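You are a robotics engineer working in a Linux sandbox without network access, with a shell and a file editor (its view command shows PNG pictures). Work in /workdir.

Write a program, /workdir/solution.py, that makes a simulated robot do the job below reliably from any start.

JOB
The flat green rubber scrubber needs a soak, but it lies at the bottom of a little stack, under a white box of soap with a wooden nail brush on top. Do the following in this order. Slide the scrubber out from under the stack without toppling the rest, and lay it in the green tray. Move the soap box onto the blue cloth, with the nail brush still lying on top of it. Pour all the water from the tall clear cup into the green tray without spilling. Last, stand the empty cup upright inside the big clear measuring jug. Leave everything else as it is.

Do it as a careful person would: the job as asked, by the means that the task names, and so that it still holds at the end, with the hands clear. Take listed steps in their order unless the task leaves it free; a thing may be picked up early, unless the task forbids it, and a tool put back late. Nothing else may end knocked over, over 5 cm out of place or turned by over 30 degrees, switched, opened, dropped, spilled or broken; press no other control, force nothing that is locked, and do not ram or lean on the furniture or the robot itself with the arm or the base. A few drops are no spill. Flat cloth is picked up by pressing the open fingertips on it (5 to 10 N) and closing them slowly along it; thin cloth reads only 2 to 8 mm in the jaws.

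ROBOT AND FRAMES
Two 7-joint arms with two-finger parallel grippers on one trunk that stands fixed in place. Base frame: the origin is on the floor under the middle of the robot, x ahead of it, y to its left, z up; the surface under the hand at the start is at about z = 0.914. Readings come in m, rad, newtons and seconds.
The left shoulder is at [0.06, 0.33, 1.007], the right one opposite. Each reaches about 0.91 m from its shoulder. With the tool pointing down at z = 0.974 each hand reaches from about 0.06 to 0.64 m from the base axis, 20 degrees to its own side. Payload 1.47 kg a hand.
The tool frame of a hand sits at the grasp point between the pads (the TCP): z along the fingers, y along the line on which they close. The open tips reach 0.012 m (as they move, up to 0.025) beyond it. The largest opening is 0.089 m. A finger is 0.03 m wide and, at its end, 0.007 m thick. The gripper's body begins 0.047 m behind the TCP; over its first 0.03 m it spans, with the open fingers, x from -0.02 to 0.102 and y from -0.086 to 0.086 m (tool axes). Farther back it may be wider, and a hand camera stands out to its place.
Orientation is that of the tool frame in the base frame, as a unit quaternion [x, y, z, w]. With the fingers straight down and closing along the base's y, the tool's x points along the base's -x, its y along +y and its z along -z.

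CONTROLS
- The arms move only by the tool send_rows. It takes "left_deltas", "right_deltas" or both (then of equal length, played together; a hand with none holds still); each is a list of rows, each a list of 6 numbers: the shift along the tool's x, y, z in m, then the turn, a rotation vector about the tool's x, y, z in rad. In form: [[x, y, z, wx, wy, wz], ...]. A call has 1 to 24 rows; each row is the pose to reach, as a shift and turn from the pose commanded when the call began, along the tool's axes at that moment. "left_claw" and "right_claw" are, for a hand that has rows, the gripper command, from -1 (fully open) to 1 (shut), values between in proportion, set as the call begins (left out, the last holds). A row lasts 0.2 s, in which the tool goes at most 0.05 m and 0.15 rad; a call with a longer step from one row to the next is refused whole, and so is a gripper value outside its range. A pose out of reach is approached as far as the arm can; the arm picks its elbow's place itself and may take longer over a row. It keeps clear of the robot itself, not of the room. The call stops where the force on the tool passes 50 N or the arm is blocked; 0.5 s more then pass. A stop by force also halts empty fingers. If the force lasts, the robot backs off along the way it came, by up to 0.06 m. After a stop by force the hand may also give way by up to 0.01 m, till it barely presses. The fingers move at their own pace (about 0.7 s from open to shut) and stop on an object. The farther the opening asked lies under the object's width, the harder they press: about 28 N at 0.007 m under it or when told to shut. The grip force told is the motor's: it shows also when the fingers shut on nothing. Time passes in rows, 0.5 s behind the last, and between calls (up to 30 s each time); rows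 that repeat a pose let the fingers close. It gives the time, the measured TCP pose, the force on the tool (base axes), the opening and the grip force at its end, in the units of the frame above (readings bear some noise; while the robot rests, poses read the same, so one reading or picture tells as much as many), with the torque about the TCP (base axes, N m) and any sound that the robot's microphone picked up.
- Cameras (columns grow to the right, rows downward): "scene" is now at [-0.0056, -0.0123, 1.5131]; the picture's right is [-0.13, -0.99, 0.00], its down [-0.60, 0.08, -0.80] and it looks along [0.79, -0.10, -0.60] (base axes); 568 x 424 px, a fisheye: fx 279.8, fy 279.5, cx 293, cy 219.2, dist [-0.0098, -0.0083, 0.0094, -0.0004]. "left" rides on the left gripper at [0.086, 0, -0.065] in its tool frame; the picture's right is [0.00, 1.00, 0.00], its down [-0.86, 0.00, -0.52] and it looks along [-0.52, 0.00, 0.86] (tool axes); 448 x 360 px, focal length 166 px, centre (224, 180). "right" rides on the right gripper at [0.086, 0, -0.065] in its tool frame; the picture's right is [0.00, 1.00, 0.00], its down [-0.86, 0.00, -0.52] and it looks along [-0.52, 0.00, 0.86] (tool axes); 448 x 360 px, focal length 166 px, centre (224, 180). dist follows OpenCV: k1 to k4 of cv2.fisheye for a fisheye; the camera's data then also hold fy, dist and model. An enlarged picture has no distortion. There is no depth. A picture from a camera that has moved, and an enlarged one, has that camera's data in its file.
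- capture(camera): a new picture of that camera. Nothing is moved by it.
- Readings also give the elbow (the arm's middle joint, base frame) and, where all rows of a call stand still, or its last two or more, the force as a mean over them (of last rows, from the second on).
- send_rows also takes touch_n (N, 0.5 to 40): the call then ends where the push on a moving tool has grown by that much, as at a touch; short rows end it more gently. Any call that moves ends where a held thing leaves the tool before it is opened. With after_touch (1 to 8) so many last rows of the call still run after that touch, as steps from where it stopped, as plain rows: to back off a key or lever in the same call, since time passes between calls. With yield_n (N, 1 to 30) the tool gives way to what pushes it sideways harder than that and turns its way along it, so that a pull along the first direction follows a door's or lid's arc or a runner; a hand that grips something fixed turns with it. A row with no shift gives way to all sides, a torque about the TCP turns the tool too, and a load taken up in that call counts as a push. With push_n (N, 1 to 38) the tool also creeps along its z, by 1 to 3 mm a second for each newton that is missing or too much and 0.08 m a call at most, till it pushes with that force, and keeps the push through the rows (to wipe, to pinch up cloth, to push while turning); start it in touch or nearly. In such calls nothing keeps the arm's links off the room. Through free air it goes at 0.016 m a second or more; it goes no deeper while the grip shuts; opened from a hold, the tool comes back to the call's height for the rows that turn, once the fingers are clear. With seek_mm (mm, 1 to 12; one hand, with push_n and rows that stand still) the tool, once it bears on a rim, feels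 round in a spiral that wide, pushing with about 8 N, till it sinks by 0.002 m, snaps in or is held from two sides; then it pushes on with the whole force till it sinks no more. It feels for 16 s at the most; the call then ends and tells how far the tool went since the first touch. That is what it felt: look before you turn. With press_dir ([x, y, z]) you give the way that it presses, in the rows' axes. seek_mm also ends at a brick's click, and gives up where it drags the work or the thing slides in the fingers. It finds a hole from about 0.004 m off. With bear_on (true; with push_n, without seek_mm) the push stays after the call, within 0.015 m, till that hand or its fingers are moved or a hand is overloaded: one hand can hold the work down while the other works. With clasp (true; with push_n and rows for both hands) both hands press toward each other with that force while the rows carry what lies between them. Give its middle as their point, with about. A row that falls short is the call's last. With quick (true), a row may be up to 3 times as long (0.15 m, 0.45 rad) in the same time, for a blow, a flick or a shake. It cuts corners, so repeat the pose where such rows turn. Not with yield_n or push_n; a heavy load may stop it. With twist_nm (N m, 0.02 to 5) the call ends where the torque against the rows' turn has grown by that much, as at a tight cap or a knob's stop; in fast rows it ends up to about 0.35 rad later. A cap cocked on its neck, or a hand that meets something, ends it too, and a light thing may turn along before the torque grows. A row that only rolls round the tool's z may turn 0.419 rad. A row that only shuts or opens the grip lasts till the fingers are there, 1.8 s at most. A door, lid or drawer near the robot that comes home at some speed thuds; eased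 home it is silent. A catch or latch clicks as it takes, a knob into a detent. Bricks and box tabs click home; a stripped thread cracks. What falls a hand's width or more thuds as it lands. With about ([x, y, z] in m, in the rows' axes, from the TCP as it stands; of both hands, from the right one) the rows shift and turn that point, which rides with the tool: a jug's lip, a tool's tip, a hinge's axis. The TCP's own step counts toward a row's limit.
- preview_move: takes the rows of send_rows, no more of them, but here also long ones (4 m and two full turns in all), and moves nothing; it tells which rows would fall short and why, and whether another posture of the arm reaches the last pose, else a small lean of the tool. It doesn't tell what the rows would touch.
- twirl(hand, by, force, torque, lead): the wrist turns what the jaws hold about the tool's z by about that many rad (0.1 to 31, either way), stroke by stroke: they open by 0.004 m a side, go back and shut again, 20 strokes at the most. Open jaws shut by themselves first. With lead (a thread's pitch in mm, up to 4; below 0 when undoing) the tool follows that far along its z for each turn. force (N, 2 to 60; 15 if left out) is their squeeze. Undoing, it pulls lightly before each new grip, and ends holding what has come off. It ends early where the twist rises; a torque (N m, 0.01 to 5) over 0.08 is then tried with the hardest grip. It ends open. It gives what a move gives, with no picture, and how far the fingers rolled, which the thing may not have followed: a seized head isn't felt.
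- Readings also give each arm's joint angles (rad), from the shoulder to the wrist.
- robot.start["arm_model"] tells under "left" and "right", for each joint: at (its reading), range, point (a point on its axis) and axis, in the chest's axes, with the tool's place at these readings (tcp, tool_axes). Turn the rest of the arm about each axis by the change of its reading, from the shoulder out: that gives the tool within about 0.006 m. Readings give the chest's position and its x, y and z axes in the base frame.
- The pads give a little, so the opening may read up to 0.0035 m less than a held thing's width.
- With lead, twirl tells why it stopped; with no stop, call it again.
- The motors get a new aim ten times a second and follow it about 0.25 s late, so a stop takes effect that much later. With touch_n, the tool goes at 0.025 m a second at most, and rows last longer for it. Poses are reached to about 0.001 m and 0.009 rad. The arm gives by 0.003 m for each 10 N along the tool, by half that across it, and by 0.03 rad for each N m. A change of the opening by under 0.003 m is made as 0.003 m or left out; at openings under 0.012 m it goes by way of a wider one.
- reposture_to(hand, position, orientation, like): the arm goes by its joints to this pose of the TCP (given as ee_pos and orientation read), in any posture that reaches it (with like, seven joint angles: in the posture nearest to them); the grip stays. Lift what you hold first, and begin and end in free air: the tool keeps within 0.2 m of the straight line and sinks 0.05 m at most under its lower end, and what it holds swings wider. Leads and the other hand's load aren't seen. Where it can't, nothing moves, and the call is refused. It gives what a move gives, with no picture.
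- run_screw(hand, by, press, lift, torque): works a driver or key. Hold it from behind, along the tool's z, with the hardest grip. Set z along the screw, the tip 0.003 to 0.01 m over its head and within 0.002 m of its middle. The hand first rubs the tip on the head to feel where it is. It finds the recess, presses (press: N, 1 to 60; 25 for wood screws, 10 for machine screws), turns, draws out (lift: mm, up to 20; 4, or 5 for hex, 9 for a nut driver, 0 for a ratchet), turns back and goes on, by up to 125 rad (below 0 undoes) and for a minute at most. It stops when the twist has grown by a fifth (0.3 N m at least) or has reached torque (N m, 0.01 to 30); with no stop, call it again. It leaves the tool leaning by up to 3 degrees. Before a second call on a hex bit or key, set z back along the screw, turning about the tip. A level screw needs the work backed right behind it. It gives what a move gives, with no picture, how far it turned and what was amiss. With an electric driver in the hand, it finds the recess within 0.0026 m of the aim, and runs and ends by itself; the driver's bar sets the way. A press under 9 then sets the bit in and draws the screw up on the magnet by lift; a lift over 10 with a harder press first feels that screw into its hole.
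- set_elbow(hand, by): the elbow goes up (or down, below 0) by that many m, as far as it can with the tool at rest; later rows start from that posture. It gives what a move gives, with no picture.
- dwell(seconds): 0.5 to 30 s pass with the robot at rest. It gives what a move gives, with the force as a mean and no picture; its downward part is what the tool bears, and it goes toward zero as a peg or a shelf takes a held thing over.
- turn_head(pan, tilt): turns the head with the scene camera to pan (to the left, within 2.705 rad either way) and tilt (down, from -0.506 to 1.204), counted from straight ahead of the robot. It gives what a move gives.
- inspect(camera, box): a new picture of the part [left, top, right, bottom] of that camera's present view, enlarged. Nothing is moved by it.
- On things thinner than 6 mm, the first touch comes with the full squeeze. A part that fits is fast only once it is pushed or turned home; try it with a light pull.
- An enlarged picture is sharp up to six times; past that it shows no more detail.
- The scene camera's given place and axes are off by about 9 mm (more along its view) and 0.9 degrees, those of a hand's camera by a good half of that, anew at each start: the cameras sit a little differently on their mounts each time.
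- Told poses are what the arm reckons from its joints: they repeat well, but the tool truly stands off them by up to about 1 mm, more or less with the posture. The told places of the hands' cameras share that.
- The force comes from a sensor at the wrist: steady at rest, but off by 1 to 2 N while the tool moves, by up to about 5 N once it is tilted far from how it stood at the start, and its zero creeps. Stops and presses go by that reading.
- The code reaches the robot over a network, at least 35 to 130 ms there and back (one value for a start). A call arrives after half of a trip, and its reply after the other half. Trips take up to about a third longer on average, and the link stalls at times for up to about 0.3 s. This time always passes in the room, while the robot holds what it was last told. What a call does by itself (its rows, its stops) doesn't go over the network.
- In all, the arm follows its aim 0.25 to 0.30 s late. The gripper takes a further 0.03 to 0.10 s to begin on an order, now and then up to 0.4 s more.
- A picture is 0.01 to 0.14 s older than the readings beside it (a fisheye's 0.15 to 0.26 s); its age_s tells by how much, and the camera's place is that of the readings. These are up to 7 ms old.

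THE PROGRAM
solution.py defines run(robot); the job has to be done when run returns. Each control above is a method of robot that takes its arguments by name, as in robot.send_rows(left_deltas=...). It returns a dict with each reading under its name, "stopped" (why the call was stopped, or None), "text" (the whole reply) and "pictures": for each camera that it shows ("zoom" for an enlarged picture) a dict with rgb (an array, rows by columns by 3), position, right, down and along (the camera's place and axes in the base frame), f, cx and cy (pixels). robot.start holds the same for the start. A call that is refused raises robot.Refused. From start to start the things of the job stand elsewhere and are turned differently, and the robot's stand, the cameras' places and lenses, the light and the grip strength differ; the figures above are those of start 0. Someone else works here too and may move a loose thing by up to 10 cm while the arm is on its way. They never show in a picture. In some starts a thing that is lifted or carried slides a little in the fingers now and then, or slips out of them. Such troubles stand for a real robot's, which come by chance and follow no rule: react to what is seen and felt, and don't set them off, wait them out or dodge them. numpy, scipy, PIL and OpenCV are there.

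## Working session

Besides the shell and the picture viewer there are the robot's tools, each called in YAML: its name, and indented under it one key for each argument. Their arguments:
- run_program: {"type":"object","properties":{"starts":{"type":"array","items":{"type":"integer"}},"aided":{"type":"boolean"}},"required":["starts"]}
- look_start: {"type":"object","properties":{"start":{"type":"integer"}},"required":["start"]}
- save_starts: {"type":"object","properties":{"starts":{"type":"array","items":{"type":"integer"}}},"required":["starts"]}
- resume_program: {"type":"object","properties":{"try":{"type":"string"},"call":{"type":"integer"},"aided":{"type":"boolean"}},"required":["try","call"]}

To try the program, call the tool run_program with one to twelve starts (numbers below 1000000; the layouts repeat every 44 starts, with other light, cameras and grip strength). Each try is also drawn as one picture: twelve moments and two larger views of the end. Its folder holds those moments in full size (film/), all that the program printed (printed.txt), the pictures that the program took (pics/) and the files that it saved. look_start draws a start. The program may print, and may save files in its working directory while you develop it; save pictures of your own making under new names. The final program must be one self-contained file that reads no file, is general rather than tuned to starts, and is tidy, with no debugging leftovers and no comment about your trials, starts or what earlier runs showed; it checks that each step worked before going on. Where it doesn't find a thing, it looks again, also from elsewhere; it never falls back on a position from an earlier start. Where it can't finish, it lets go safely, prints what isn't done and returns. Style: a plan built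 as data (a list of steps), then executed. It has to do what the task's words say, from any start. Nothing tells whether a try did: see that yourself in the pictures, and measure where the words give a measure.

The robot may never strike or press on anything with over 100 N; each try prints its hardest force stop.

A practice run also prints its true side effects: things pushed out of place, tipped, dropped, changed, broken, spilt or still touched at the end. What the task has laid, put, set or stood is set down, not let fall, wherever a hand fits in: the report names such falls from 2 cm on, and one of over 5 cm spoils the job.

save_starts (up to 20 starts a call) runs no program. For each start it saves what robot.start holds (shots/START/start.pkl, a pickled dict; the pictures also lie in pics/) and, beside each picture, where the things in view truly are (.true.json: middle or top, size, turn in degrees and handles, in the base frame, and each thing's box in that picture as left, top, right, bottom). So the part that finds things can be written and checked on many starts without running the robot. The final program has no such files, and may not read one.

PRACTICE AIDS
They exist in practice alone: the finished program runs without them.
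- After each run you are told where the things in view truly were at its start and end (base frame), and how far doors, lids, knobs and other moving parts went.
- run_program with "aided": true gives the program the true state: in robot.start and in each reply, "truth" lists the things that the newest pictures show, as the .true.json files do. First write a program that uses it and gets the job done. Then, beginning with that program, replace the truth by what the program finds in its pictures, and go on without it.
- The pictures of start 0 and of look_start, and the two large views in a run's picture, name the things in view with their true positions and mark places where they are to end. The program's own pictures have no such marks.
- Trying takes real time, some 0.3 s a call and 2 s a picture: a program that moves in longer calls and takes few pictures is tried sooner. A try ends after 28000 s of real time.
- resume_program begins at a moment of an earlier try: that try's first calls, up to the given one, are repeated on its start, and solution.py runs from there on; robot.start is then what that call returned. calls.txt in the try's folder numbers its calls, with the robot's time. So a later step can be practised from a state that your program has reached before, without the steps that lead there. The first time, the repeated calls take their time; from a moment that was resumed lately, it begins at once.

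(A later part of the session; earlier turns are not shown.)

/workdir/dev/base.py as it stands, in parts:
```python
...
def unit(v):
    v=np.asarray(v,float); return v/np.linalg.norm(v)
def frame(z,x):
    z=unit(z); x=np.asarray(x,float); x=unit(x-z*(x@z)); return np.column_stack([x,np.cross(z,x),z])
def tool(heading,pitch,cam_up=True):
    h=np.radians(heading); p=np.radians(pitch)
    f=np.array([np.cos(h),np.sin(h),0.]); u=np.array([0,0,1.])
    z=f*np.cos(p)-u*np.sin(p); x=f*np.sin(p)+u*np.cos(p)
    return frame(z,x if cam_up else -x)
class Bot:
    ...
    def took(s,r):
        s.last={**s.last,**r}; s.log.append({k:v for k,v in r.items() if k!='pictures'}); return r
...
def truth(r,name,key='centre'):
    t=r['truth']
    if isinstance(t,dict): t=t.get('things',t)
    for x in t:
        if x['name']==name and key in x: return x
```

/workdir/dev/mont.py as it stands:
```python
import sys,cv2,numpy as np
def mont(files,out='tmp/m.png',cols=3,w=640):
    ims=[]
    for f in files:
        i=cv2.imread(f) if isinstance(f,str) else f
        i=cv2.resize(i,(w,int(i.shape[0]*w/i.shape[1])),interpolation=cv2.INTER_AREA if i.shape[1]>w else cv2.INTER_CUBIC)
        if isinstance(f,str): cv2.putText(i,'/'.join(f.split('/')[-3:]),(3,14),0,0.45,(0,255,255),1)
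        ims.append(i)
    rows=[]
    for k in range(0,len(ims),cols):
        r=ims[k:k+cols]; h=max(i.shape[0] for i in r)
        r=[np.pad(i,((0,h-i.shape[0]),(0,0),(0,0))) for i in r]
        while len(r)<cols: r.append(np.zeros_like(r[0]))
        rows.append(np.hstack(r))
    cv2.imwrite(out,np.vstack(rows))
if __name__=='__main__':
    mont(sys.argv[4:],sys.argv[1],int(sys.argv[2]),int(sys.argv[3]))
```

View /workdir/tmp/m.png

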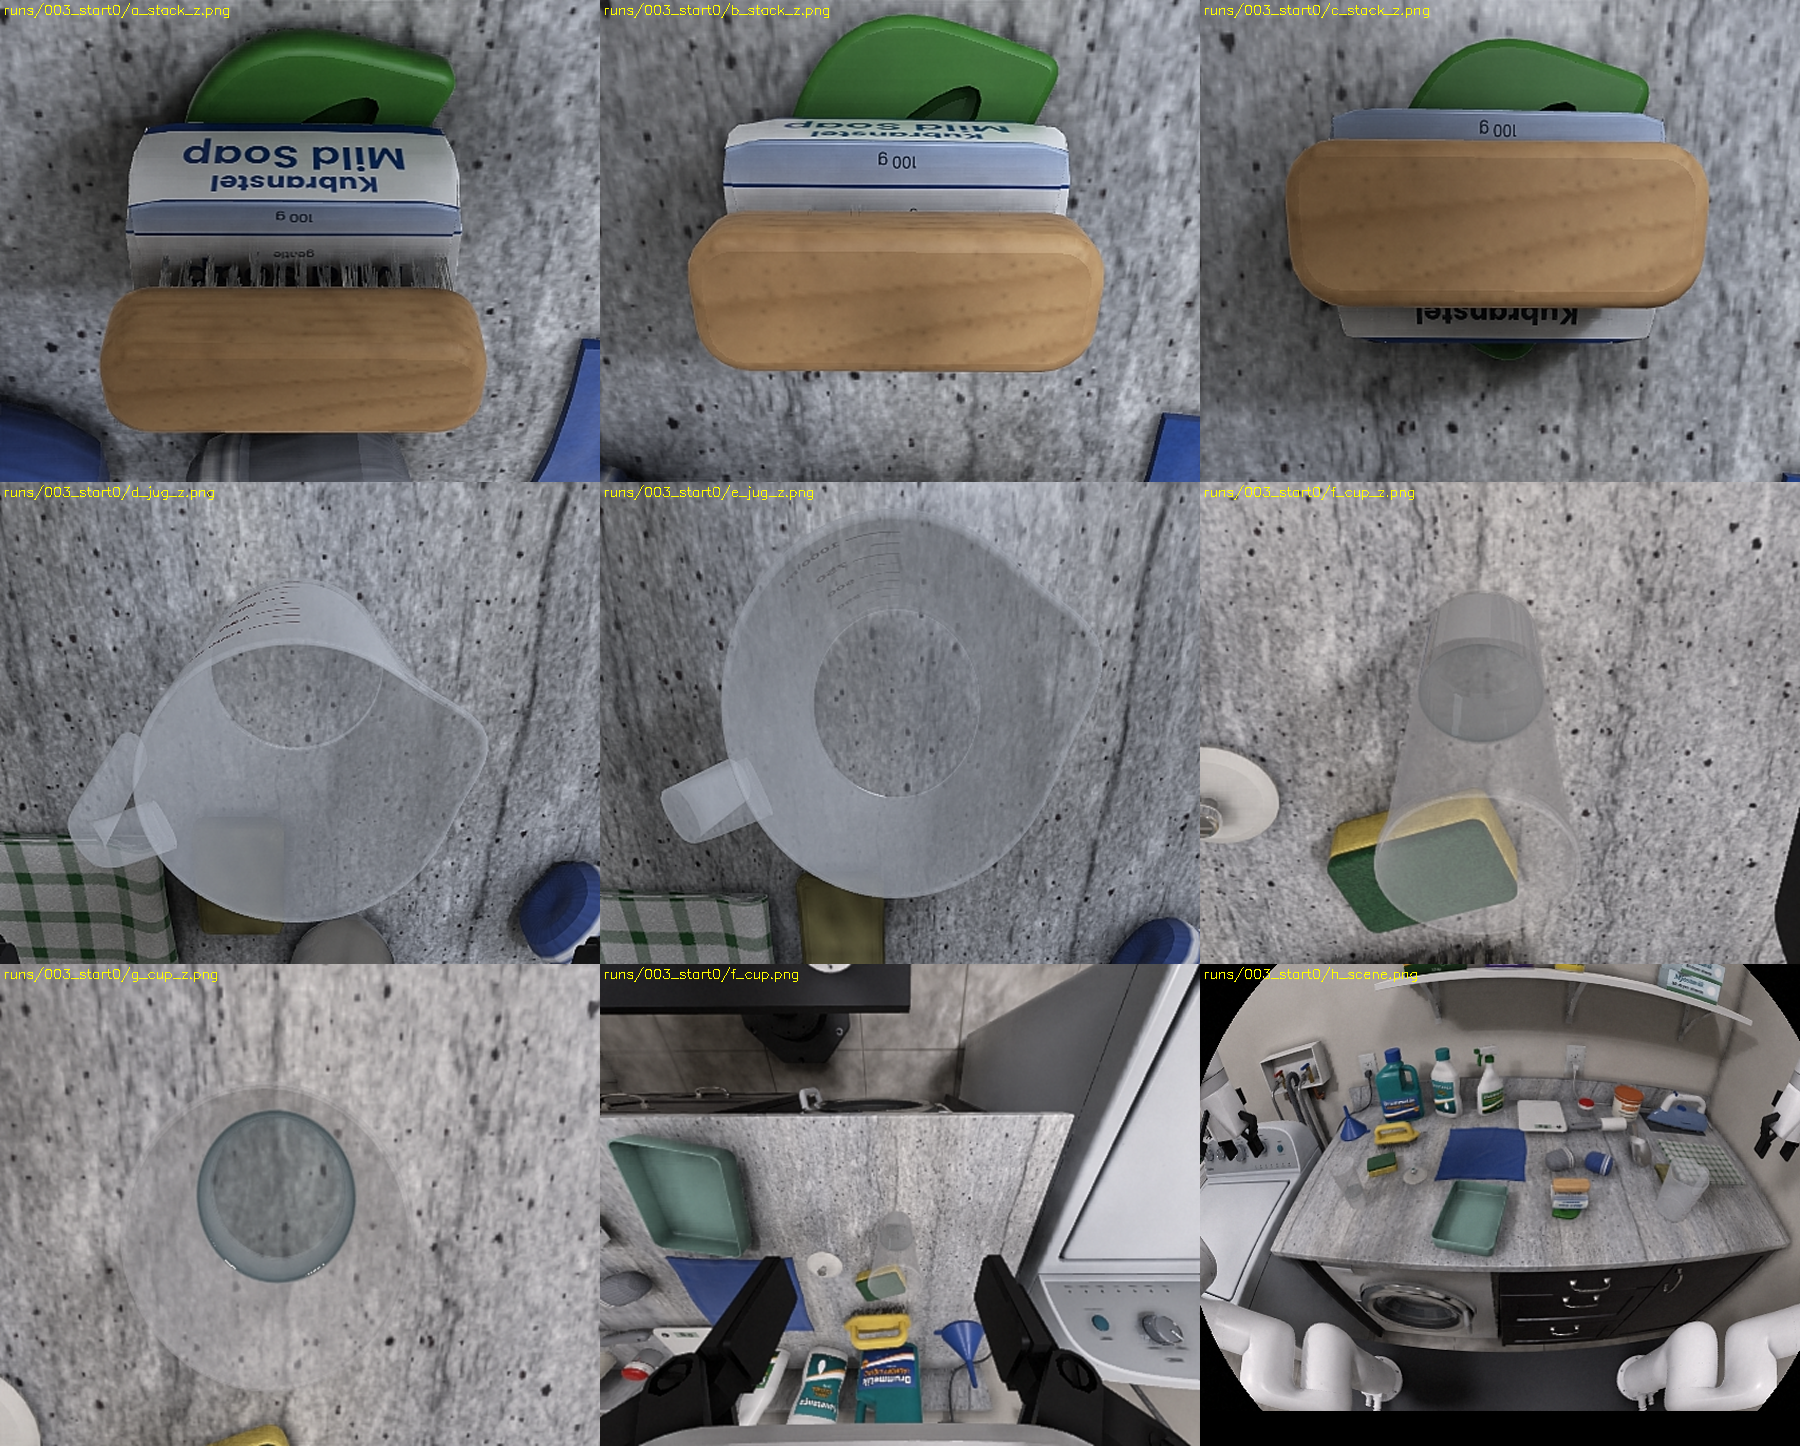

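View /workdir/tmp/m2.png

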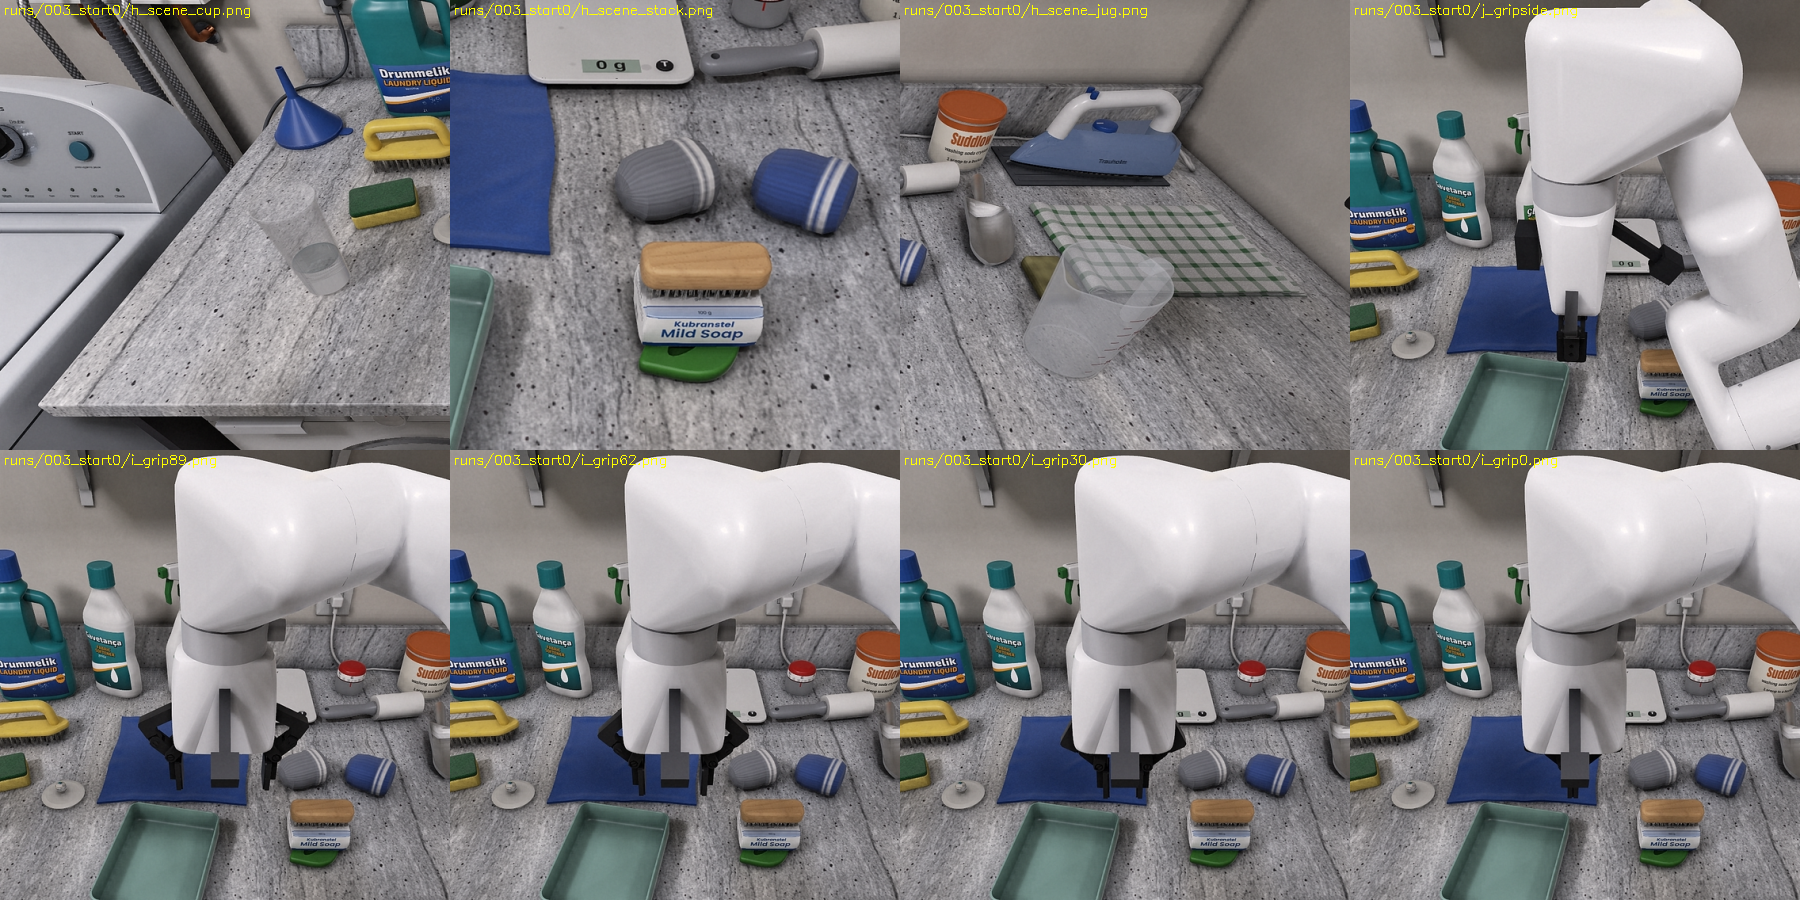

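```bash
cd /workdir; cat > dev/kin.py <<'E'
import numpy as np,pickle
from scipy.spatial.transform import Rotation as Rot
def rotm(a,t):
    K=np.array([[0,-a[2],a[1]],[a[2],0,-a[0]],[-a[1],a[0],0]]); return np.eye(3)+np.sin(t)*K+(1-np.cos(t))*K@K
class Arm:
    def __init__(s,m,chest):
        s.q0=np.array(m['at']); s.lim=np.array(m['range']); s.pt=np.array(m['point'])+chest; s.ax=np.array(m['axis']); s.ax/=np.linalg.norm(s.ax,axis=1)[:,None]
        s.tcp=np.array(m['tcp'])+chest; s.R=np.array(m['tool_axes']).T
    def fk(s,q):
        R=np.eye(3); t=np.zeros(3); P=[];A=[]
        for i in range(7):
            P.append(R@s.pt[i]+t); A.append(R@s.ax[i])
            M=rotm(s.ax[i],q[i]-s.q0[i]); t=R@(s.pt[i]-M@s.pt[i])+t; R=R@M
        return R@s.tcp+t,R@s.R,np.array(P),np.array(A)
    def step(s,q,p,R,W=None,it=10):
        q=np.array(q,float); W=np.ones(7) if W is None else W
        for _ in range(it):
            p1,R1,P,A=s.fk(q); e=np.r_[p-p1,Rot.from_matrix(R@R1.T).as_rotvec()]
            if np.linalg.norm(e)<1e-5: break
            J=np.vstack([np.cross(A,p1-P).T,A.T])*W
            q=q+W*(J.T@np.linalg.solve(J@J.T+1e-5*np.eye(6),e)); q=np.clip(q,*s.lim.T)
        return q,np.linalg.norm(e)
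E
cat > dev/t1.py <<'E'
import sys,re; sys.path.insert(0,'dev')
from kin import *
np.set_printoptions(precision=3,suppress=True,linewidth=150)
st=pickle.load(open('shots/0/start.pkl','rb'))
arms={h:Arm(st['arm_model'][h],np.array(st['chest position'])) for h in('left','right')}
for h in arms:
    p,R,P,A=arms[h].fk(np.zeros(7)); print(h,p,R,P,A,sep='\n')
q={h:np.array(st[h+'_joint angles']) for h in arms}
for l in open('runs/003_start0/printed.txt'):
    m=re.match(r'(left|right) t \S+ at (\[.*?\]).* q (\[.*\])',l)
    if not m: continue
    h=m[1]; q1=np.array(eval(m[3])); a=arms[h]
    p0,R0,_,_=a.fk(q[h]); p1,R1,P1,_=a.fk(q1); w=Rot.from_matrix(R0.T@R1).as_rotvec(); qq=q[h]
    for t in np.linspace(0,1,20): qq,e=a.step(qq,p0+(p1-p0)*t,R0@Rot.from_rotvec(w*t).as_matrix())
    print(h,'fkerr',(p1-eval(m[2]))*1000,'true',q1,'pred-true',qq-q1,'elbow err',(a.fk(qq)[2][3]-P1[3]))
    q[h]=q1
E
python3 dev/t1.py
```

```text
left
[-0.041  0.33   1.889]
[[-1. -0. -0.]
 [ 0. -1. -0.]
 [-0. -0.  1.]]
[[ 0.06   0.33   1.007]
 [ 0.06   0.33   1.007]
 [ 0.06   0.33   1.3  ]
 [ 0.113  0.33   1.3  ]
 [ 0.035  0.33   1.643]
 [ 0.035  0.33   1.643]
 [-0.041  0.33   1.74 ]]
[[ 0.  0. -1.]
 [ 0.  1.  0.]
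 [ 0. -0. -1.]
 [-0.  1.  0.]
 [ 0. -0. -1.]
 [ 0.  1.  0.]
 [ 0.  0. -1.]]
right
[-0.041 -0.33   1.889]
[[-1. -0.  0.]
 [ 0. -1. -0.]
 [ 0. -0.  1.]]
[[ 0.06  -0.33   1.007]
 [ 0.06  -0.33   1.007]
 [ 0.06  -0.33   1.3  ]
 [ 0.113 -0.33   1.3  ]
 [ 0.035 -0.33   1.643]
 [ 0.035 -0.33   1.643]
 [-0.041 -0.33   1.74 ]]
[[ 0.  0.  1.]
 [-0.  1.  0.]
 [ 0. -0.  1.]
 [-0.  1.  0.]
 [ 0. -0.  1.]
 [-0.  1.  0.]
 [ 0. -0.  1.]]
right fkerr [ 0.395  0.25  -0.001] true [ 1.042 -0.374 -0.469  2.1   -0.169  1.382 -2.508] pred-true [ 0.026 -0.005 -0.02  -0.    -0.009  0.002  0.008] elbow err [ 0.002 -0.002 -0.   ]
right fkerr [ 0.089 -0.034 -0.451] true [ 0.965  0.093 -0.642  1.684  0.056  1.384 -2.827] pred-true [ 0.018  0.001 -0.019 -0.     0.002  0.    -0.002] elbow err [-0.     0.001 -0.   ]
right fkerr [ 0.28  -0.858  0.598] true [ 0.654  0.607 -0.653  0.991  0.389  1.899 -3.016] pred-true [-0.02  -0.009  0.041  0.002 -0.022 -0.006  0.011] elbow err [ 0.    -0.003  0.001]
right fkerr [-0.067  0.272 -0.189] true [ 0.949  0.134 -0.642  1.229  0.082  1.806 -2.812] pred-true [ 0.045  0.005 -0.053 -0.     0.009  0.001 -0.006] elbow err [-0.001  0.002 -0.   ]
right fkerr [ 0.041 -0.206  0.163] true [ 1.285 -0.518 -1.098  1.464 -0.483  1.894 -3.06 ] pred-true [-0.002  0.002 -0.     0.     0.002 -0.001  0.006] elbow err [-0.     0.001  0.   ]
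right fkerr [-0.121 -0.357  0.493] true [ 2.08  -0.581 -1.681  0.983 -0.642  1.998 -3.063] pred-true [-0.001 -0.01   0.018 -0.002 -0.015  0.006  0.009] elbow err [ 0.001 -0.001 -0.001]
left fkerr [ 0.234 -0.214 -0.124] true [ 0.871 -0.712 -0.644  1.77  -0.431  1.941 -2.955] pred-true [-0.191  0.081  0.062  0.011  0.086 -0.052 -0.099] elbow err [-0.01  -0.034  0.013]
left fkerr [ 0.176 -0.541  0.018] true [ 2.152 -0.651 -1.567  0.965 -0.747  2.044 -2.955] pred-true [ 0.012  0.116 -0.212  0.019  0.176 -0.073 -0.079] elbow err [-0.01  -0.017  0.013]
left fkerr [ 0.387 -0.498 -0.116] true [ 1.396 -0.892 -0.77   1.312 -0.862  2.347 -2.979] pred-true [-0.112  0.081 -0.06   0.018  0.094 -0.083 -0.075] elbow err [-0.017 -0.016  0.014]
right fkerr [0.269 0.189 0.214] true [ 1.274 -0.808 -0.829  1.332 -0.764  2.26  -3.061] pred-true [ 0.005 -0.004  0.003 -0.001 -0.005  0.004  0.007] elbow err [ 0.001 -0.001 -0.001]
right fkerr [-0.216 -0.137 -0.134] true [ 1.637 -0.127 -0.824  1.454 -0.094  1.775 -2.344] pred-true [-0.129  0.015  0.108  0.     0.02  -0.002 -0.017] elbow err [-0.004  0.004  0.   ]
right fkerr [ 0.389 -0.495 -0.181] true [ 1.597  0.044 -0.857  1.48   0.033  1.634 -2.398] pred-true [ 0.015  0.001 -0.016 -0.     0.001  0.    -0.001] elbow err [-0.  0. -0.]
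right fkerr [ 0.389 -0.395 -0.181] true [ 1.597  0.044 -0.857  1.48   0.033  1.634 -2.398] pred-true [0. 0. 0. 0. 0. 0. 0.] elbow err [0. 0. 0.]
right fkerr [ 0.389 -0.395 -0.181] true [ 1.597  0.044 -0.857  1.48   0.033  1.634 -2.398] pred-true [0. 0. 0. 0. 0. 0. 0.] elbow err [0. 0. 0.]
right fkerr [ 0.389 -0.495 -0.181] true [ 1.597  0.044 -0.857  1.48   0.033  1.634 -2.398] pred-true [0. 0. 0. 0. 0. 0. 0.] elbow err [0. 0. 0.]
right fkerr [ 0.389 -0.395 -0.181] true [ 1.597  0.044 -0.857  1.48   0.033  1.634 -2.398] pred-true [0. 0. 0. 0. 0. 0. 0.] elbow err [0. 0. 0.]
right fkerr [-0.025  0.121 -0.06 ] true [ 0.182  1.403  2.611  1.351 -1.609  2.618 -3.058] pred-true [ 0.702 -1.375 -2.729  0.134  1.615 -0.987  0.004] elbow err [-0.229 -0.034  0.198]
right fkerr [-0.371  0.123  0.463] true [ 0.18   1.401  2.609  1.351 -1.606  2.616 -3.058] pred-true [-0.004 -0.002 -0.004 -0.     0.005 -0.004  0.004] elbow err [ 0.    -0.001  0.   ]
```

```bash
cd /workdir; cat > dev/arm.py <<'E'
def skew(a):
    return np.array([[0, -a[2], a[1]], [a[2], 0, -a[0]], [-a[1], a[0], 0.0]])


def chain(link, start, end, radius, count):
    return [(link, *np.add(start, np.subtract(end, start) * t), radius) for t in np.linspace(0, 1, count)]


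# Balls that cover the links of an arm that points straight up: link, place from the shoulder, radius.
LINK_BALLS = np.array(
    chain(1, (0, -0.03, 0), (0, 0.03, 0), 0.075, 2) + chain(1, (0, 0, 0.08), (0, 0, 0.22), 0.065, 3)
    + chain(2, (0.053, -0.035, 0.293), (0.053, 0.035, 0.293), 0.06, 2)
    + chain(3, (0.01, 0, 0.35), (-0.025, 0, 0.41), 0.06, 2) + chain(3, (-0.025, 0, 0.47), (-0.025, 0, 0.58), 0.052, 3)
    + chain(4, (-0.025, -0.03, 0.636), (-0.025, 0.03, 0.636), 0.05, 2)
    + chain(5, (-0.101, 0, 0.63), (-0.101, 0, 0.72), 0.045, 3) + chain(5, (-0.06, 0, 0.636), (-0.06, 0, 0.67), 0.045, 2))


def tip_reach(opening):
    """How far the fingertips stand out beyond the TCP."""
    return np.sqrt(0.055 ** 2 - (opening / 2 - 0.0082) ** 2) - 0.030


def hand_balls(opening):
    """Balls that cover a gripper with its camera, in the tool frame; the first twelve are the pads."""
    y, tip = opening / 2, tip_reach(opening)
    balls = [(x, s * (y + 0.004), tip - back, 0.004) for s in (-1, 1) for x in (-0.011, 0.011) for back in (0.004, 0.02, 0.036)]
    for s in (-1, 1):
        balls += [(0, s * (y + 0.013), tip - 0.044, 0.013), (0, s * (y + 0.028), tip - 0.062, 0.013),
                  (0, s * (y / 2 + 0.034), tip / 2 - 0.076, 0.014), (0, s * 0.032, -0.069, 0.022), (0, s * 0.024, -0.095, 0.03)]
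    balls += [(0, 0, -0.069, 0.022), (0, 0, -0.125, 0.045), (-0.045, 0, -0.105, 0.022), (0.086, 0, -0.068, 0.021), (0.06, 0, -0.095, 0.013)]
    return np.array(balls)


class Arm:
    """Kinematics of one arm, for many postures at once."""

    def __init__(self, model, chest):
        self.ref = np.array(model["at"])
        self.low, self.high = np.array(model["range"]).T
        self.points = np.array(model["point"]) + chest
        self.axes = np.array([unit(a) for a in model["axis"]])
        self.cross = np.array([skew(a) for a in self.axes])
        self.tcp = np.array(model["tcp"]) + chest
        self.tool = Rot.from_matrix(np.array(model["tool_axes"]).T).as_matrix()
        self.shoulder = self.points[0]
        turn, shift = self.links(np.zeros((1, 7)))
        self.ball_link = LINK_BALLS[:, 0].astype(int)
        upright = LINK_BALLS[:, 1:4] + self.shoulder - shift[0, self.ball_link]
        self.ball_place = np.einsum("bji,bj->bi", turn[0, self.ball_link], upright)

    def links(self, q):
        turn, shift = np.tile(np.eye(3), (len(q), 1, 1)), np.zeros((len(q), 3))
        turns, shifts = [], []
        for i, k in enumerate(self.cross):
            angle = (q[:, i] - self.ref[i])[:, None, None]
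            after = turn @ (np.eye(3) + np.sin(angle) * k + (1 - np.cos(angle)) * (k @ k))
            turn, shift = after, shift + (turn - after) @ self.points[i]
            turns.append(turn)
            shifts.append(shift)
        return np.stack(turns, 1), np.stack(shifts, 1)

    def pose(self, q):
        turn, shift = self.links(q)
        return turn[:, 6] @ self.tcp + shift[:, 6], turn[:, 6] @ self.tool

    def track(self, q, pos, rot, rounds=2):
        """The postures that the least joint motion from q gives at these poses, and by how much they miss."""
        for left in range(rounds, -1, -1):
            turn, shift = self.links(q)
            at = turn[:, 6] @ self.tcp + shift[:, 6]
            error = np.hstack([pos - at, Rot.from_matrix(rot @ (turn[:, 6] @ self.tool).transpose(0, 2, 1)).as_rotvec()])
            if not left:
                return q, np.linalg.norm(error * [1, 1, 1, 0.2, 0.2, 0.2], axis=1)
            axes = np.einsum("njab,jb->nja", turn, self.axes)
            points = np.einsum("njab,jb->nja", turn, self.points) + shift
            jac = np.concatenate([np.cross(axes, at[:, None] - points), axes], 2)
            step = (jac @ np.linalg.solve(jac.transpose(0, 2, 1) @ jac + 1e-4 * np.eye(6), error[..., None]))[..., 0]
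            q = np.clip(q + step / np.maximum(1, np.abs(step).max(1, keepdims=True) / 0.5), self.low, self.high)

    def balls(self, q, opening):
        """Middles and radii of the balls that cover the hand and then the links."""
        turn, shift = self.links(q)
        hand = hand_balls(opening)
        on_hand = np.einsum("nab,kb->nka", turn[:, 6], hand[:, :3] @ self.tool.T + self.tcp) + shift[:, 6, None]
        on_links = np.einsum("nkab,kb->nka", turn[:, self.ball_link], self.ball_place) + shift[:, self.ball_link]
        return np.concatenate([on_hand, on_links], 1), np.r_[hand[:, 3], LINK_BALLS[:, 4]]
E
cat > dev/t2.py <<'E'
exec(open('dev/base.py').read()); exec(open('dev/arm.py').read())
import sys; sys.path.insert(0,'dev'); from mont import mont
st=pickle.load(open('shots/0/start.pkl','rb'))
arms={h:Arm(st['arm_model'][h],np.array(st['chest position'])) for h in('left','right')}
def proj(pic,P):
    d=(P-pic['position'])@np.array([pic['right'],pic['down'],pic['along']]).T
    if pic.get('model')=='fisheye':
        r=np.hypot(d[...,0],d[...,1]); t=np.arctan2(r,d[...,2]); return np.stack([pic['cx']+pic['f']*t*d[...,0]/r,pic['cy']+pic['f']*t*d[...,1]/r],-1),np.linalg.norm(d,axis=-1)
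    return np.stack([pic['cx']+pic['f']*d[...,0]/d[...,2],pic['cy']+pic['f']*d[...,1]/d[...,2]],-1),d[...,2]
out=[]
items=[pickle.load(open(f'runs/003_start0/{n}.pkl','rb')) for n in('j_gripside','i_grip89','i_grip0')]
for s in (0,1,3):
    t=pickle.load(open(f'shots/{s}/start.pkl','rb')); items.append({'pic':t['pictures']['scene'],'r':t})
for it in items:
    im=np.ascontiguousarray(it['pic']['rgb'][...,::-1])
    for h in arms:
        c,r=arms[h].balls(np.array([it['r'][h+'_joint angles']]),it['r'][h+'_grip_width'])
        uv,z=proj(it['pic'],c[0])
        for u,zz,rr in zip(uv,z,r):
            if zz>0.05: cv2.circle(im,(int(u[0]),int(u[1])),int(it['pic']['f']*rr/zz),(0,0,255),1)
    out.append(im)
mont(out,'tmp/m.png',3,620)
E
python3 dev/t2.py
```

```text
(no output)
```

View /workdir/tmp/m.png

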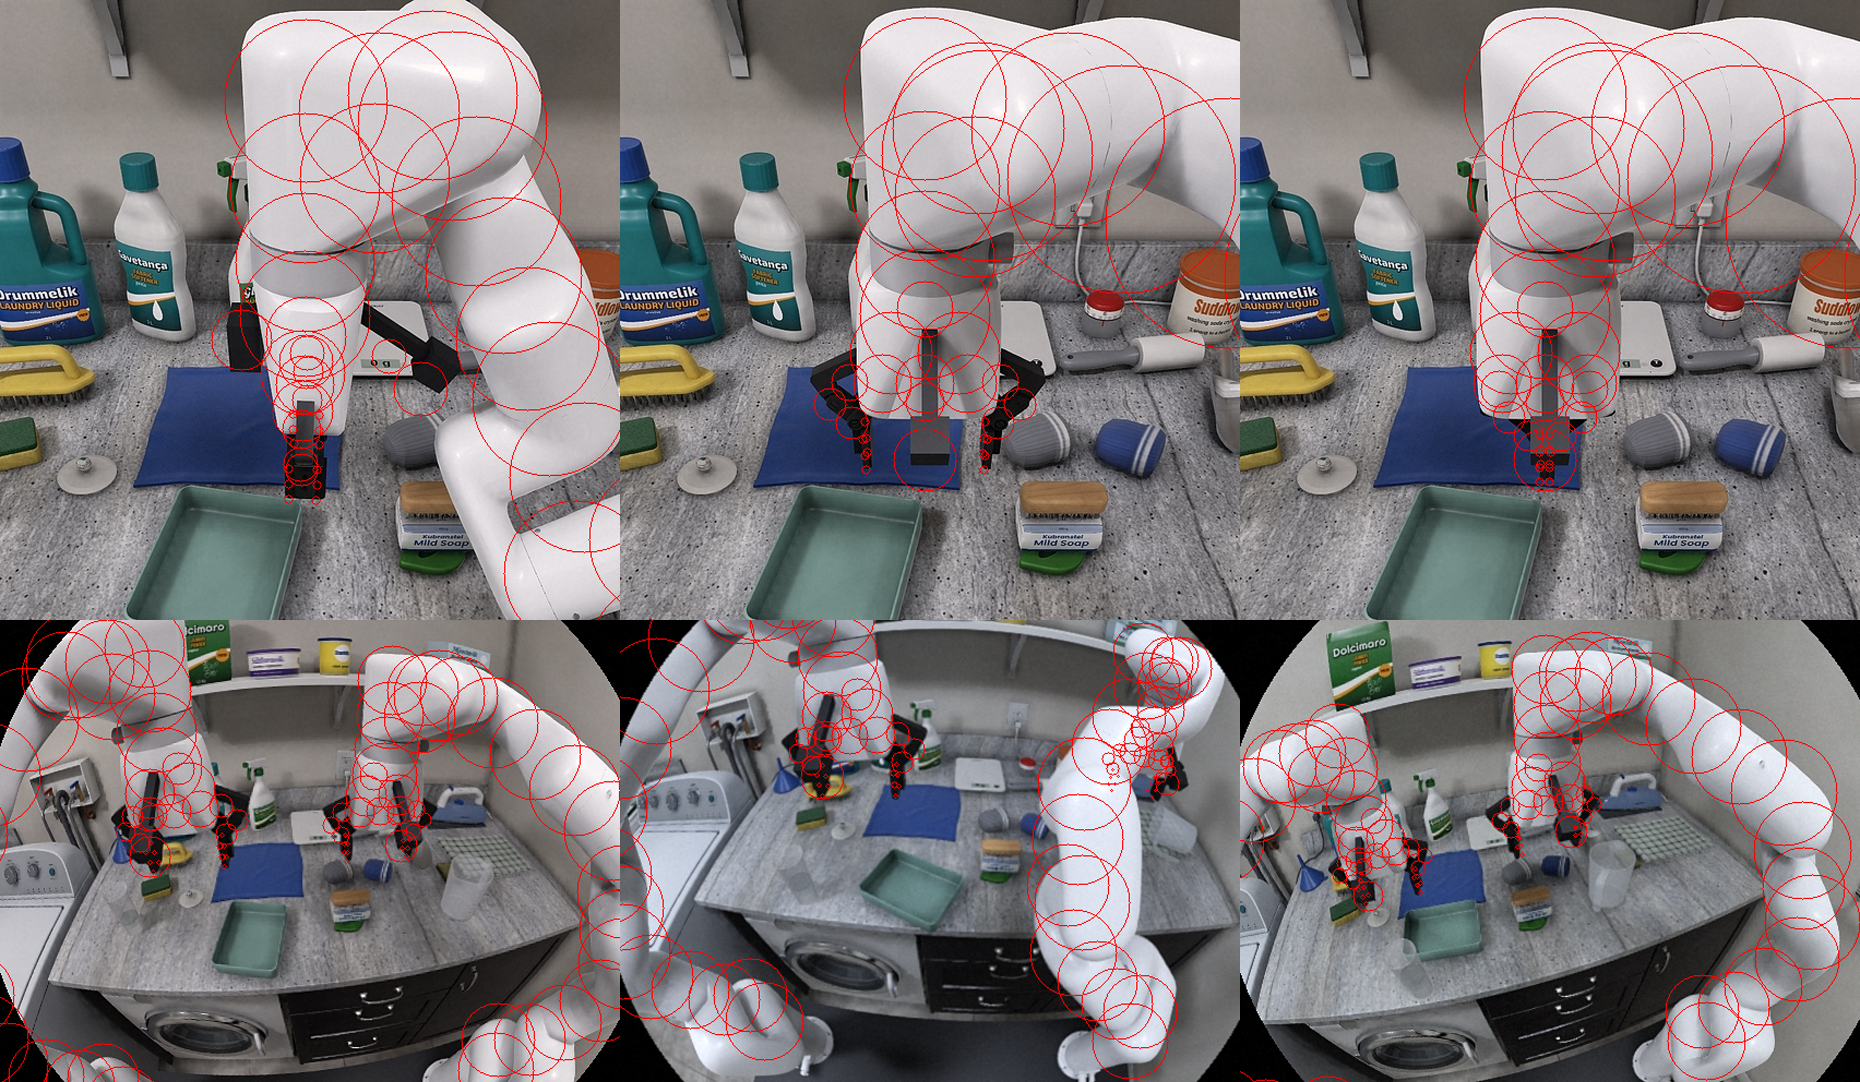

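```bash
cd /workdir; python3 -c "
import pickle,os
for s in sorted(int(x) for x in os.listdir('shots')):
    if not os.path.exists(f'shots/{s}/start.pkl'): continue
    t=pickle.load(open(f'shots/{s}/start.pkl','rb')); print(s,t['left_joint angles'],t['right_joint angles'],t['left_orientation'],t['right_orientation'],t['pictures']['right']['f'],t['pictures']['left']['f'],t['pictures']['scene']['f'])
"; python3 dev/mont.py tmp/m.png 4 480 shots/{1,8,9,19}/pics/000_scene.png shots/{1,8,9,19}/pics/000_right.png shots/{14,16,18,12}/pics/000_scene.png
```

```text
0 [0.649, -0.223, 0.059, 1.271, 0.016, 2.093, -2.428] [1.107, -0.283, -0.415, 1.492, -0.12, 1.906, -2.475] [0.0, 1.0, 0.0, 0.001] [0.0, 1.0, 0.0, 0.0] 166.4 166.4 279.8
1 [0.75, -0.276, -0.023, 1.347, -0.005, 2.07, -2.419] [-2.136, -1.019, 0.714, 1.37, 0.967, 2.398, 2.248] [0.001, 1.0, 0.0, -0.001] [-0.001, 1.0, 0.001, 0.0] 166.4 166.4 279.8
2 [1.26, -0.485, -0.482, 1.566, -0.241, 2.002, -2.417] [0.682, -0.25, 0.084, 1.513, 0.023, 1.876, -2.37] [0.0, 1.0, 0.0, 0.0] [0.001, 1.0, 0.001, 0.0] 166.4 166.4 279.8
3 [0.899, -0.232, -0.236, 1.583, -0.058, 1.782, -2.487] [1.089, -0.279, -0.405, 1.477, -0.117, 1.922, -2.484] [0.001, 1.0, 0.0, 0.002] [0.0, 1.0, 0.0, 0.0] 166.4 166.4 279.8
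4 [0.73, -0.175, -0.12, 1.395, -0.023, 1.92, -2.538] [0.733, -0.234, -0.007, 1.274, -0.002, 2.1, -2.417] [0.0, 1.0, 0.0, 0.0] [0.0, 1.0, 0.0, 0.0] 166.4 166.4 279.8
5 [0.716, -0.293, 0.019, 1.461, 0.005, 1.974, -2.407] [1.138, -0.321, -0.426, 1.635, -0.134, 1.796, -2.44] [0.0, 1.0, 0.0, 0.0] [0.0, 1.0, 0.001, 0.001] 166.4 166.4 279.8
8 [0.71, -0.155, 0.059, 1.257, 0.01, 2.04, -2.368] [-0.798, -0.627, 0.405, 1.742, 0.255, 1.976, 2.78] [0.0, 1.0, 0.0, 0.0] [0.0, 1.0, 0.0, 0.0] 166.4 166.4 279.8
9 [0.679, -0.15, 0.075, 1.211, 0.009, 2.08, -2.382] [1.042, -0.698, -0.494, 1.73, -0.346, 2.023, -2.646] [-0.001, 1.0, 0.002, 0.001] [0.0, 1.0, 0.0, 0.0] 166.4 166.4 279.8
10 [0.82, -0.365, -0.084, 1.47, -0.033, 2.037, -2.412] [0.698, -0.286, 0.019, 1.407, 0.007, 2.021, -2.421] [-0.001, 1.0, 0.001, -0.001] [0.001, 1.0, 0.0, 0.0] 166.4 166.4 279.8
11 [0.796, -0.288, -0.211, 1.456, -0.065, 1.967, -2.574] [0.773, -0.309, -0.031, 1.466, -0.009, 1.986, -2.4] [0.0, 1.0, 0.0, 0.0] [0.001, 1.0, 0.0, -0.001] 166.4 166.4 279.8
12 [0.831, -0.258, -0.194, 1.611, -0.051, 1.785, -2.51] [0.744, -0.197, -0.005, 1.234, 0.0, 2.105, -2.402] [0.0, 1.0, 0.0, 0.0] [0.001, 1.0, 0.0, 0.0] 166.4 166.4 279.8
13 [0.653, -0.278, 0.04, 1.333, 0.01, 2.086, -2.445] [0.677, -0.169, 0.059, 1.21, 0.01, 2.1, -2.4] [0.001, 1.0, 0.001, 0.001] [0.001, 1.0, 0.0, 0.001] 166.4 166.4 279.8
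14 [0.592, -0.26, -0.037, 1.522, -0.007, 1.881, -2.588] [0.974, -0.267, -0.304, 1.609, -0.082, 1.787, -2.478] [0.001, 1.0, -0.001, -0.001] [0.001, 1.0, 0.0, 0.001] 166.4 166.4 279.8
15 [0.906, -0.407, -0.281, 1.724, -0.112, 1.81, -2.52] [1.134, -0.314, -0.435, 1.496, -0.14, 1.93, -2.475] [0.0, 1.0, 0.0, -0.001] [-0.001, 1.0, 0.0, 0.0] 166.4 166.4 279.8
16 [1.143, -0.346, -0.443, 1.461, -0.161, 1.991, -2.484] [0.73, -0.223, 0.002, 1.271, 0.002, 2.094, -2.412] [0.0, 1.0, 0.001, -0.001] [0.0, 1.0, 0.0, 0.0] 166.4 166.4 279.8
17 [1.119, -0.368, -0.422, 1.499, -0.161, 1.976, -2.485] [0.799, -0.291, -0.063, 1.353, -0.021, 2.08, -2.412] [0.001, 1.0, 0.0, -0.001] [0.0, 1.0, 0.0, 0.0] 166.4 166.4 279.8
18 [1.232, -0.483, -0.48, 1.731, -0.223, 1.84, -2.402] [0.843, -0.335, -0.089, 1.45, -0.033, 2.026, -2.398] [0.0, 1.0, 0.0, 0.0] [0.0, 1.0, 0.0, 0.0] 166.4 166.4 279.8
19 [0.812, -0.34, -0.068, 1.473, -0.024, 2.009, -2.403] [1.229, -0.529, -0.461, 1.644, -0.246, 1.969, -2.414] [0.0, 1.0, 0.0, -0.001] [0.0, 1.0, 0.0, 0.0] 166.4 166.4 279.8
```

View /workdir/tmp/m.png

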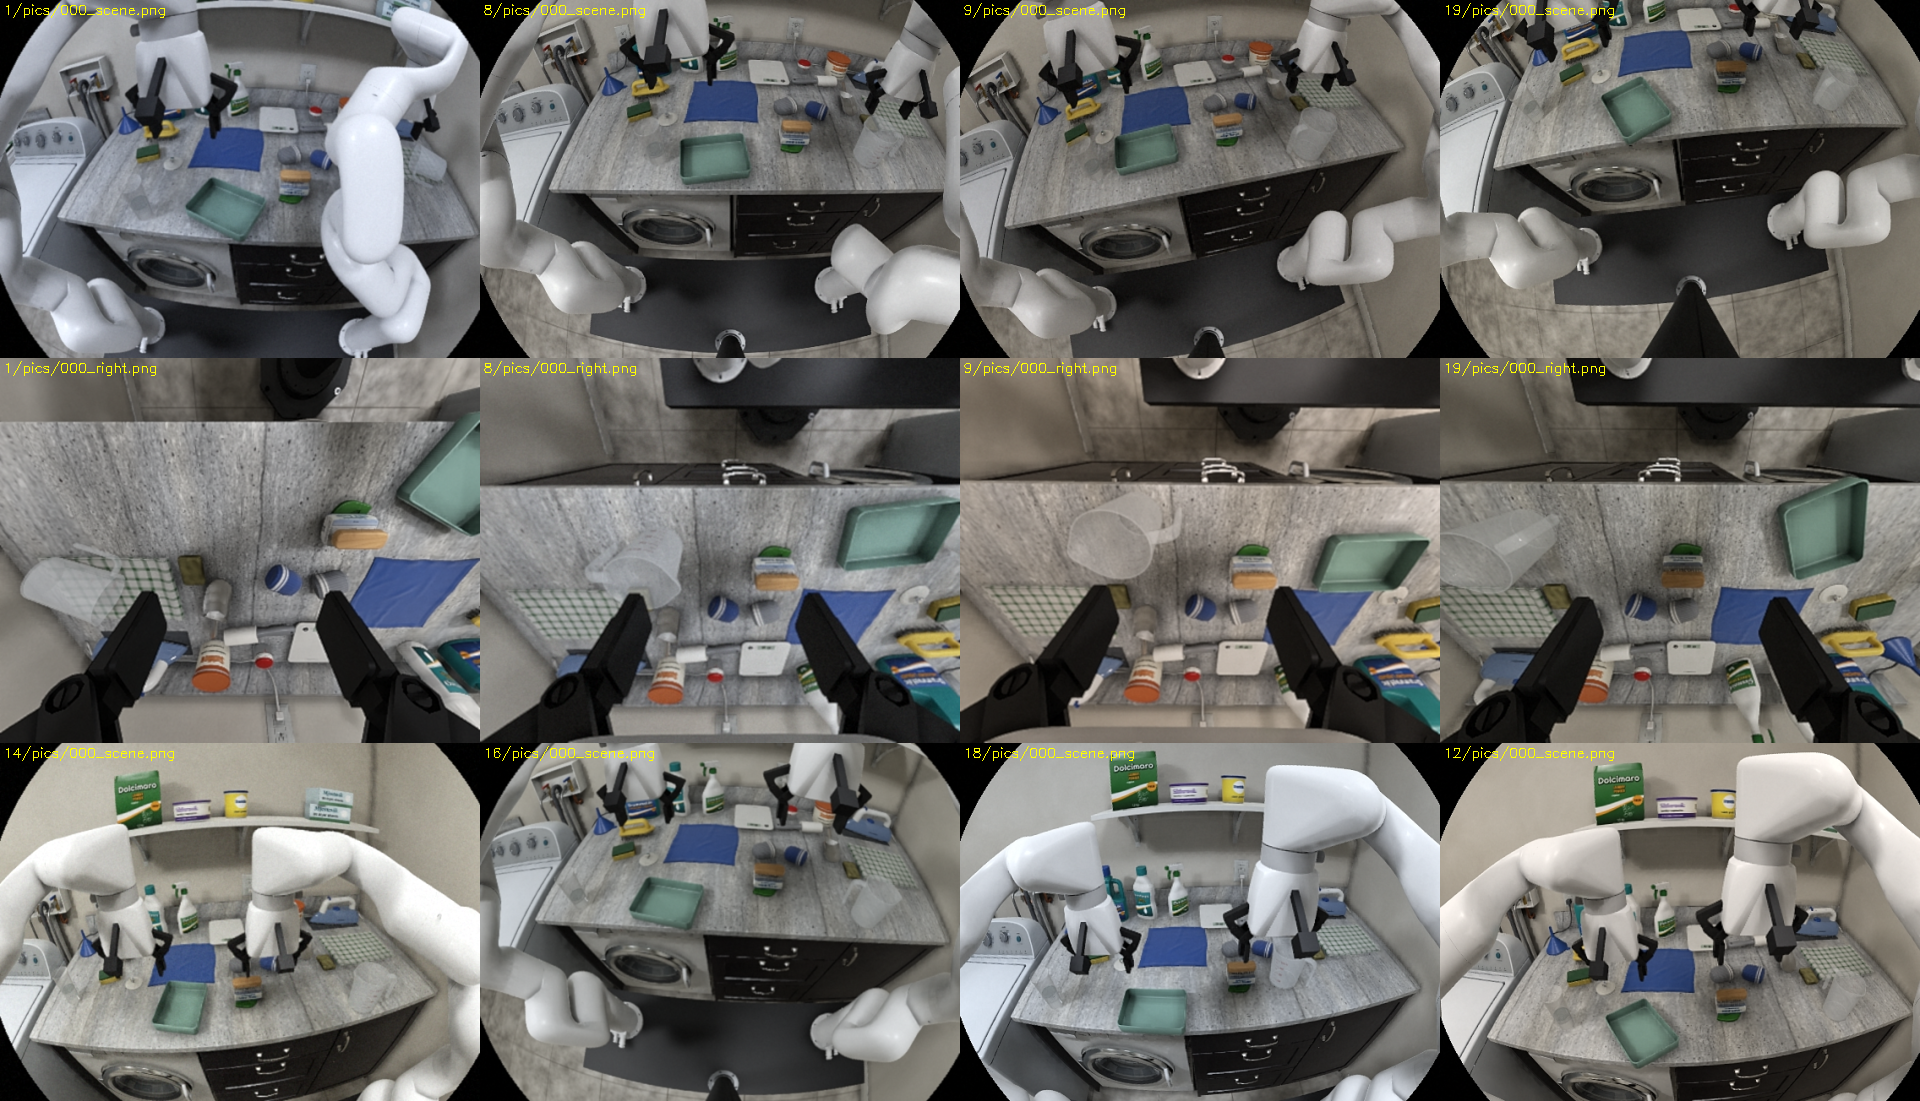

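```bash
cd /workdir; cat >> dev/base.py <<'E'
def ik(arm,p,R,seed):
    q=np.array([seed],float)
    p0,R0=arm.pose(q); w=Rot.from_matrix(R0[0].T@R).as_rotvec()
    for t in np.linspace(0,1,30)[1:]:
        q,e=arm.track(q,(p0[0]+(np.asarray(p)-p0[0])*t)[None],(R0[0]@Rot.from_rotvec(w*t).as_matrix())[None])
    return q[0],e[0]
def rz(a): return Rot.from_rotvec([0,0,a]).as_matrix()
def show(b,*names):
    r=b.took(b.r.capture(camera='scene'))
    for n in names:
        t=truth(r,n); print('   truth',n,t and (t['centre'],t.get('yaw'),t.get('tilt')))
E
cat > dev/t3.py <<'E'
exec(open('dev/base.py').read()); exec(open('dev/arm.py').read())
np.set_printoptions(precision=3,suppress=True,linewidth=150)
st=pickle.load(open('shots/0/start.pkl','rb'))
arms={h:Arm(st['arm_model'][h],np.array(st['chest position'])) for h in('left','right')}
seed=[0,-0.2,0,1.5,0,1.8,0]
qL,e=ik(arms['left'],[0.45,0.25,1.2],tool(0,60),seed); print(qL,e)
qR,e=ik(arms['right'],[0.45,-0.25,1.2],tool(0,60),seed); print(qR,e)
for p in (45,55,65):
  qL2,e=ik(arms['left'],[0.509,-0.125,0.955],tool(-90,p),qL); print('L',p,qL2,e)
  cL,rL=arms['left'].balls(qL2[None],0.062)
  for lean in (25,35,45):
   for side in (0,15):
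    z=unit([np.tan(np.radians(lean)),np.tan(np.radians(side)),-1]); R=frame(z,[0,-1,0])
    tip=np.array([0.464,-0.16,0.928]); tcp=tip-R@[0,0,0.025]+[0,0,0.004]
    qR2,e=ik(arms['right'],tcp,R,qR)
    cR,rR=arms['right'].balls(qR2[None],0.0)
    d=np.linalg.norm(cL[0][:,None]-cR[0][None],axis=2)-rL[:,None]-rR[None]
    print('   R',lean,side,qR2,round(e,4),d.min().round(3),np.unravel_index(d.argmin(),d.shape),d[22:,22:].min().round(3))
E
python3 dev/t3.py
```

```text
[ 0.046 -0.621  0.147  2.117 -0.009  1.125  0.19 ] 5.099115420493602e-08
[ 0.046 -0.621  0.147  2.117 -0.009  1.125  0.19 ] 5.1081694471571547e-08
L 45 [ 0.714  0.331 -0.071  1.85   1.061  0.728 -1.666] 2.380555511776567e-06
   R 25 0 [-0.329 -0.508  0.801  2.582  0.314  0.547  1.811] 0.0 0.008 (np.int64(9), np.int64(1)) 0.045
   R 25 15 [-0.085 -0.452  0.491  2.648  0.602  0.467  1.45 ] 0.0 0.008 (np.int64(9), np.int64(0)) 0.055
   R 35 0 [-0.32  -0.609  0.888  2.72   0.427  0.321  1.796] 0.0 0.009 (np.int64(9), np.int64(0)) 0.067
   R 35 15 [-0.004 -0.491  0.529  2.775  0.703  0.2    1.404] 0.0 0.009 (np.int64(9), np.int64(0)) 0.075
   R 45 0 [-0.33  -0.654  1.023  2.835  0.547  0.065  1.802] 0.0 0.01 (np.int64(9), np.int64(0)) 0.088
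   R 45 15 [ 0.121 -0.437  0.549  2.876  0.792 -0.137  1.381] 0.0 0.01 (np.int64(9), np.int64(0)) 0.092
L 55 [ 0.589  0.348  0.102  1.787  0.682  0.72  -1.35 ] 2.6475500473999567e-06
   R 25 0 [-0.329 -0.508  0.801  2.582  0.314  0.547  1.811] 0.0 0.006 (np.int64(9), np.int64(0)) 0.043
   R 25 15 [-0.085 -0.452  0.491  2.648  0.602  0.467  1.45 ] 0.0 0.006 (np.int64(9), np.int64(0)) 0.048
   R 35 0 [-0.32  -0.609  0.888  2.72   0.427  0.321  1.796] 0.0 0.007 (np.int64(9), np.int64(0)) 0.065
   R 35 15 [-0.004 -0.491  0.529  2.775  0.703  0.2    1.404] 0.0 0.007 (np.int64(9), np.int64(0)) 0.068
   R 45 0 [-0.33  -0.654  1.023  2.835  0.547  0.065  1.802] 0.0 0.008 (np.int64(9), np.int64(0)) 0.084
   R 45 15 [ 0.121 -0.437  0.549  2.876  0.792 -0.137  1.381] 0.0 0.008 (np.int64(9), np.int64(0)) 0.086
L 65 [ 0.513  0.394  0.223  1.683  0.337  0.812 -1.065] 2.781782177888282e-06
   R 25 0 [-0.329 -0.508  0.801  2.582  0.314  0.547  1.811] 0.0 0.005 (np.int64(9), np.int64(0)) 0.043
   R 25 15 [-0.085 -0.452  0.491  2.648  0.602  0.467  1.45 ] 0.0 0.006 (np.int64(9), np.int64(0)) 0.043
   R 35 0 [-0.32  -0.609  0.888  2.72   0.427  0.321  1.796] 0.0 0.006 (np.int64(9), np.int64(0)) 0.063
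   R 35 15 [-0.004 -0.491  0.529  2.775  0.703  0.2    1.404] 0.0 0.007 (np.int64(9), np.int64(0)) 0.064
   R 45 0 [-0.33  -0.654  1.023  2.835  0.547  0.065  1.802] 0.0 0.007 (np.int64(9), np.int64(0)) 0.082
   R 45 15 [ 0.121 -0.437  0.549  2.876  0.792 -0.137  1.381] 0.0 0.008 (np.int64(9), np.int64(0)) 0.081
```

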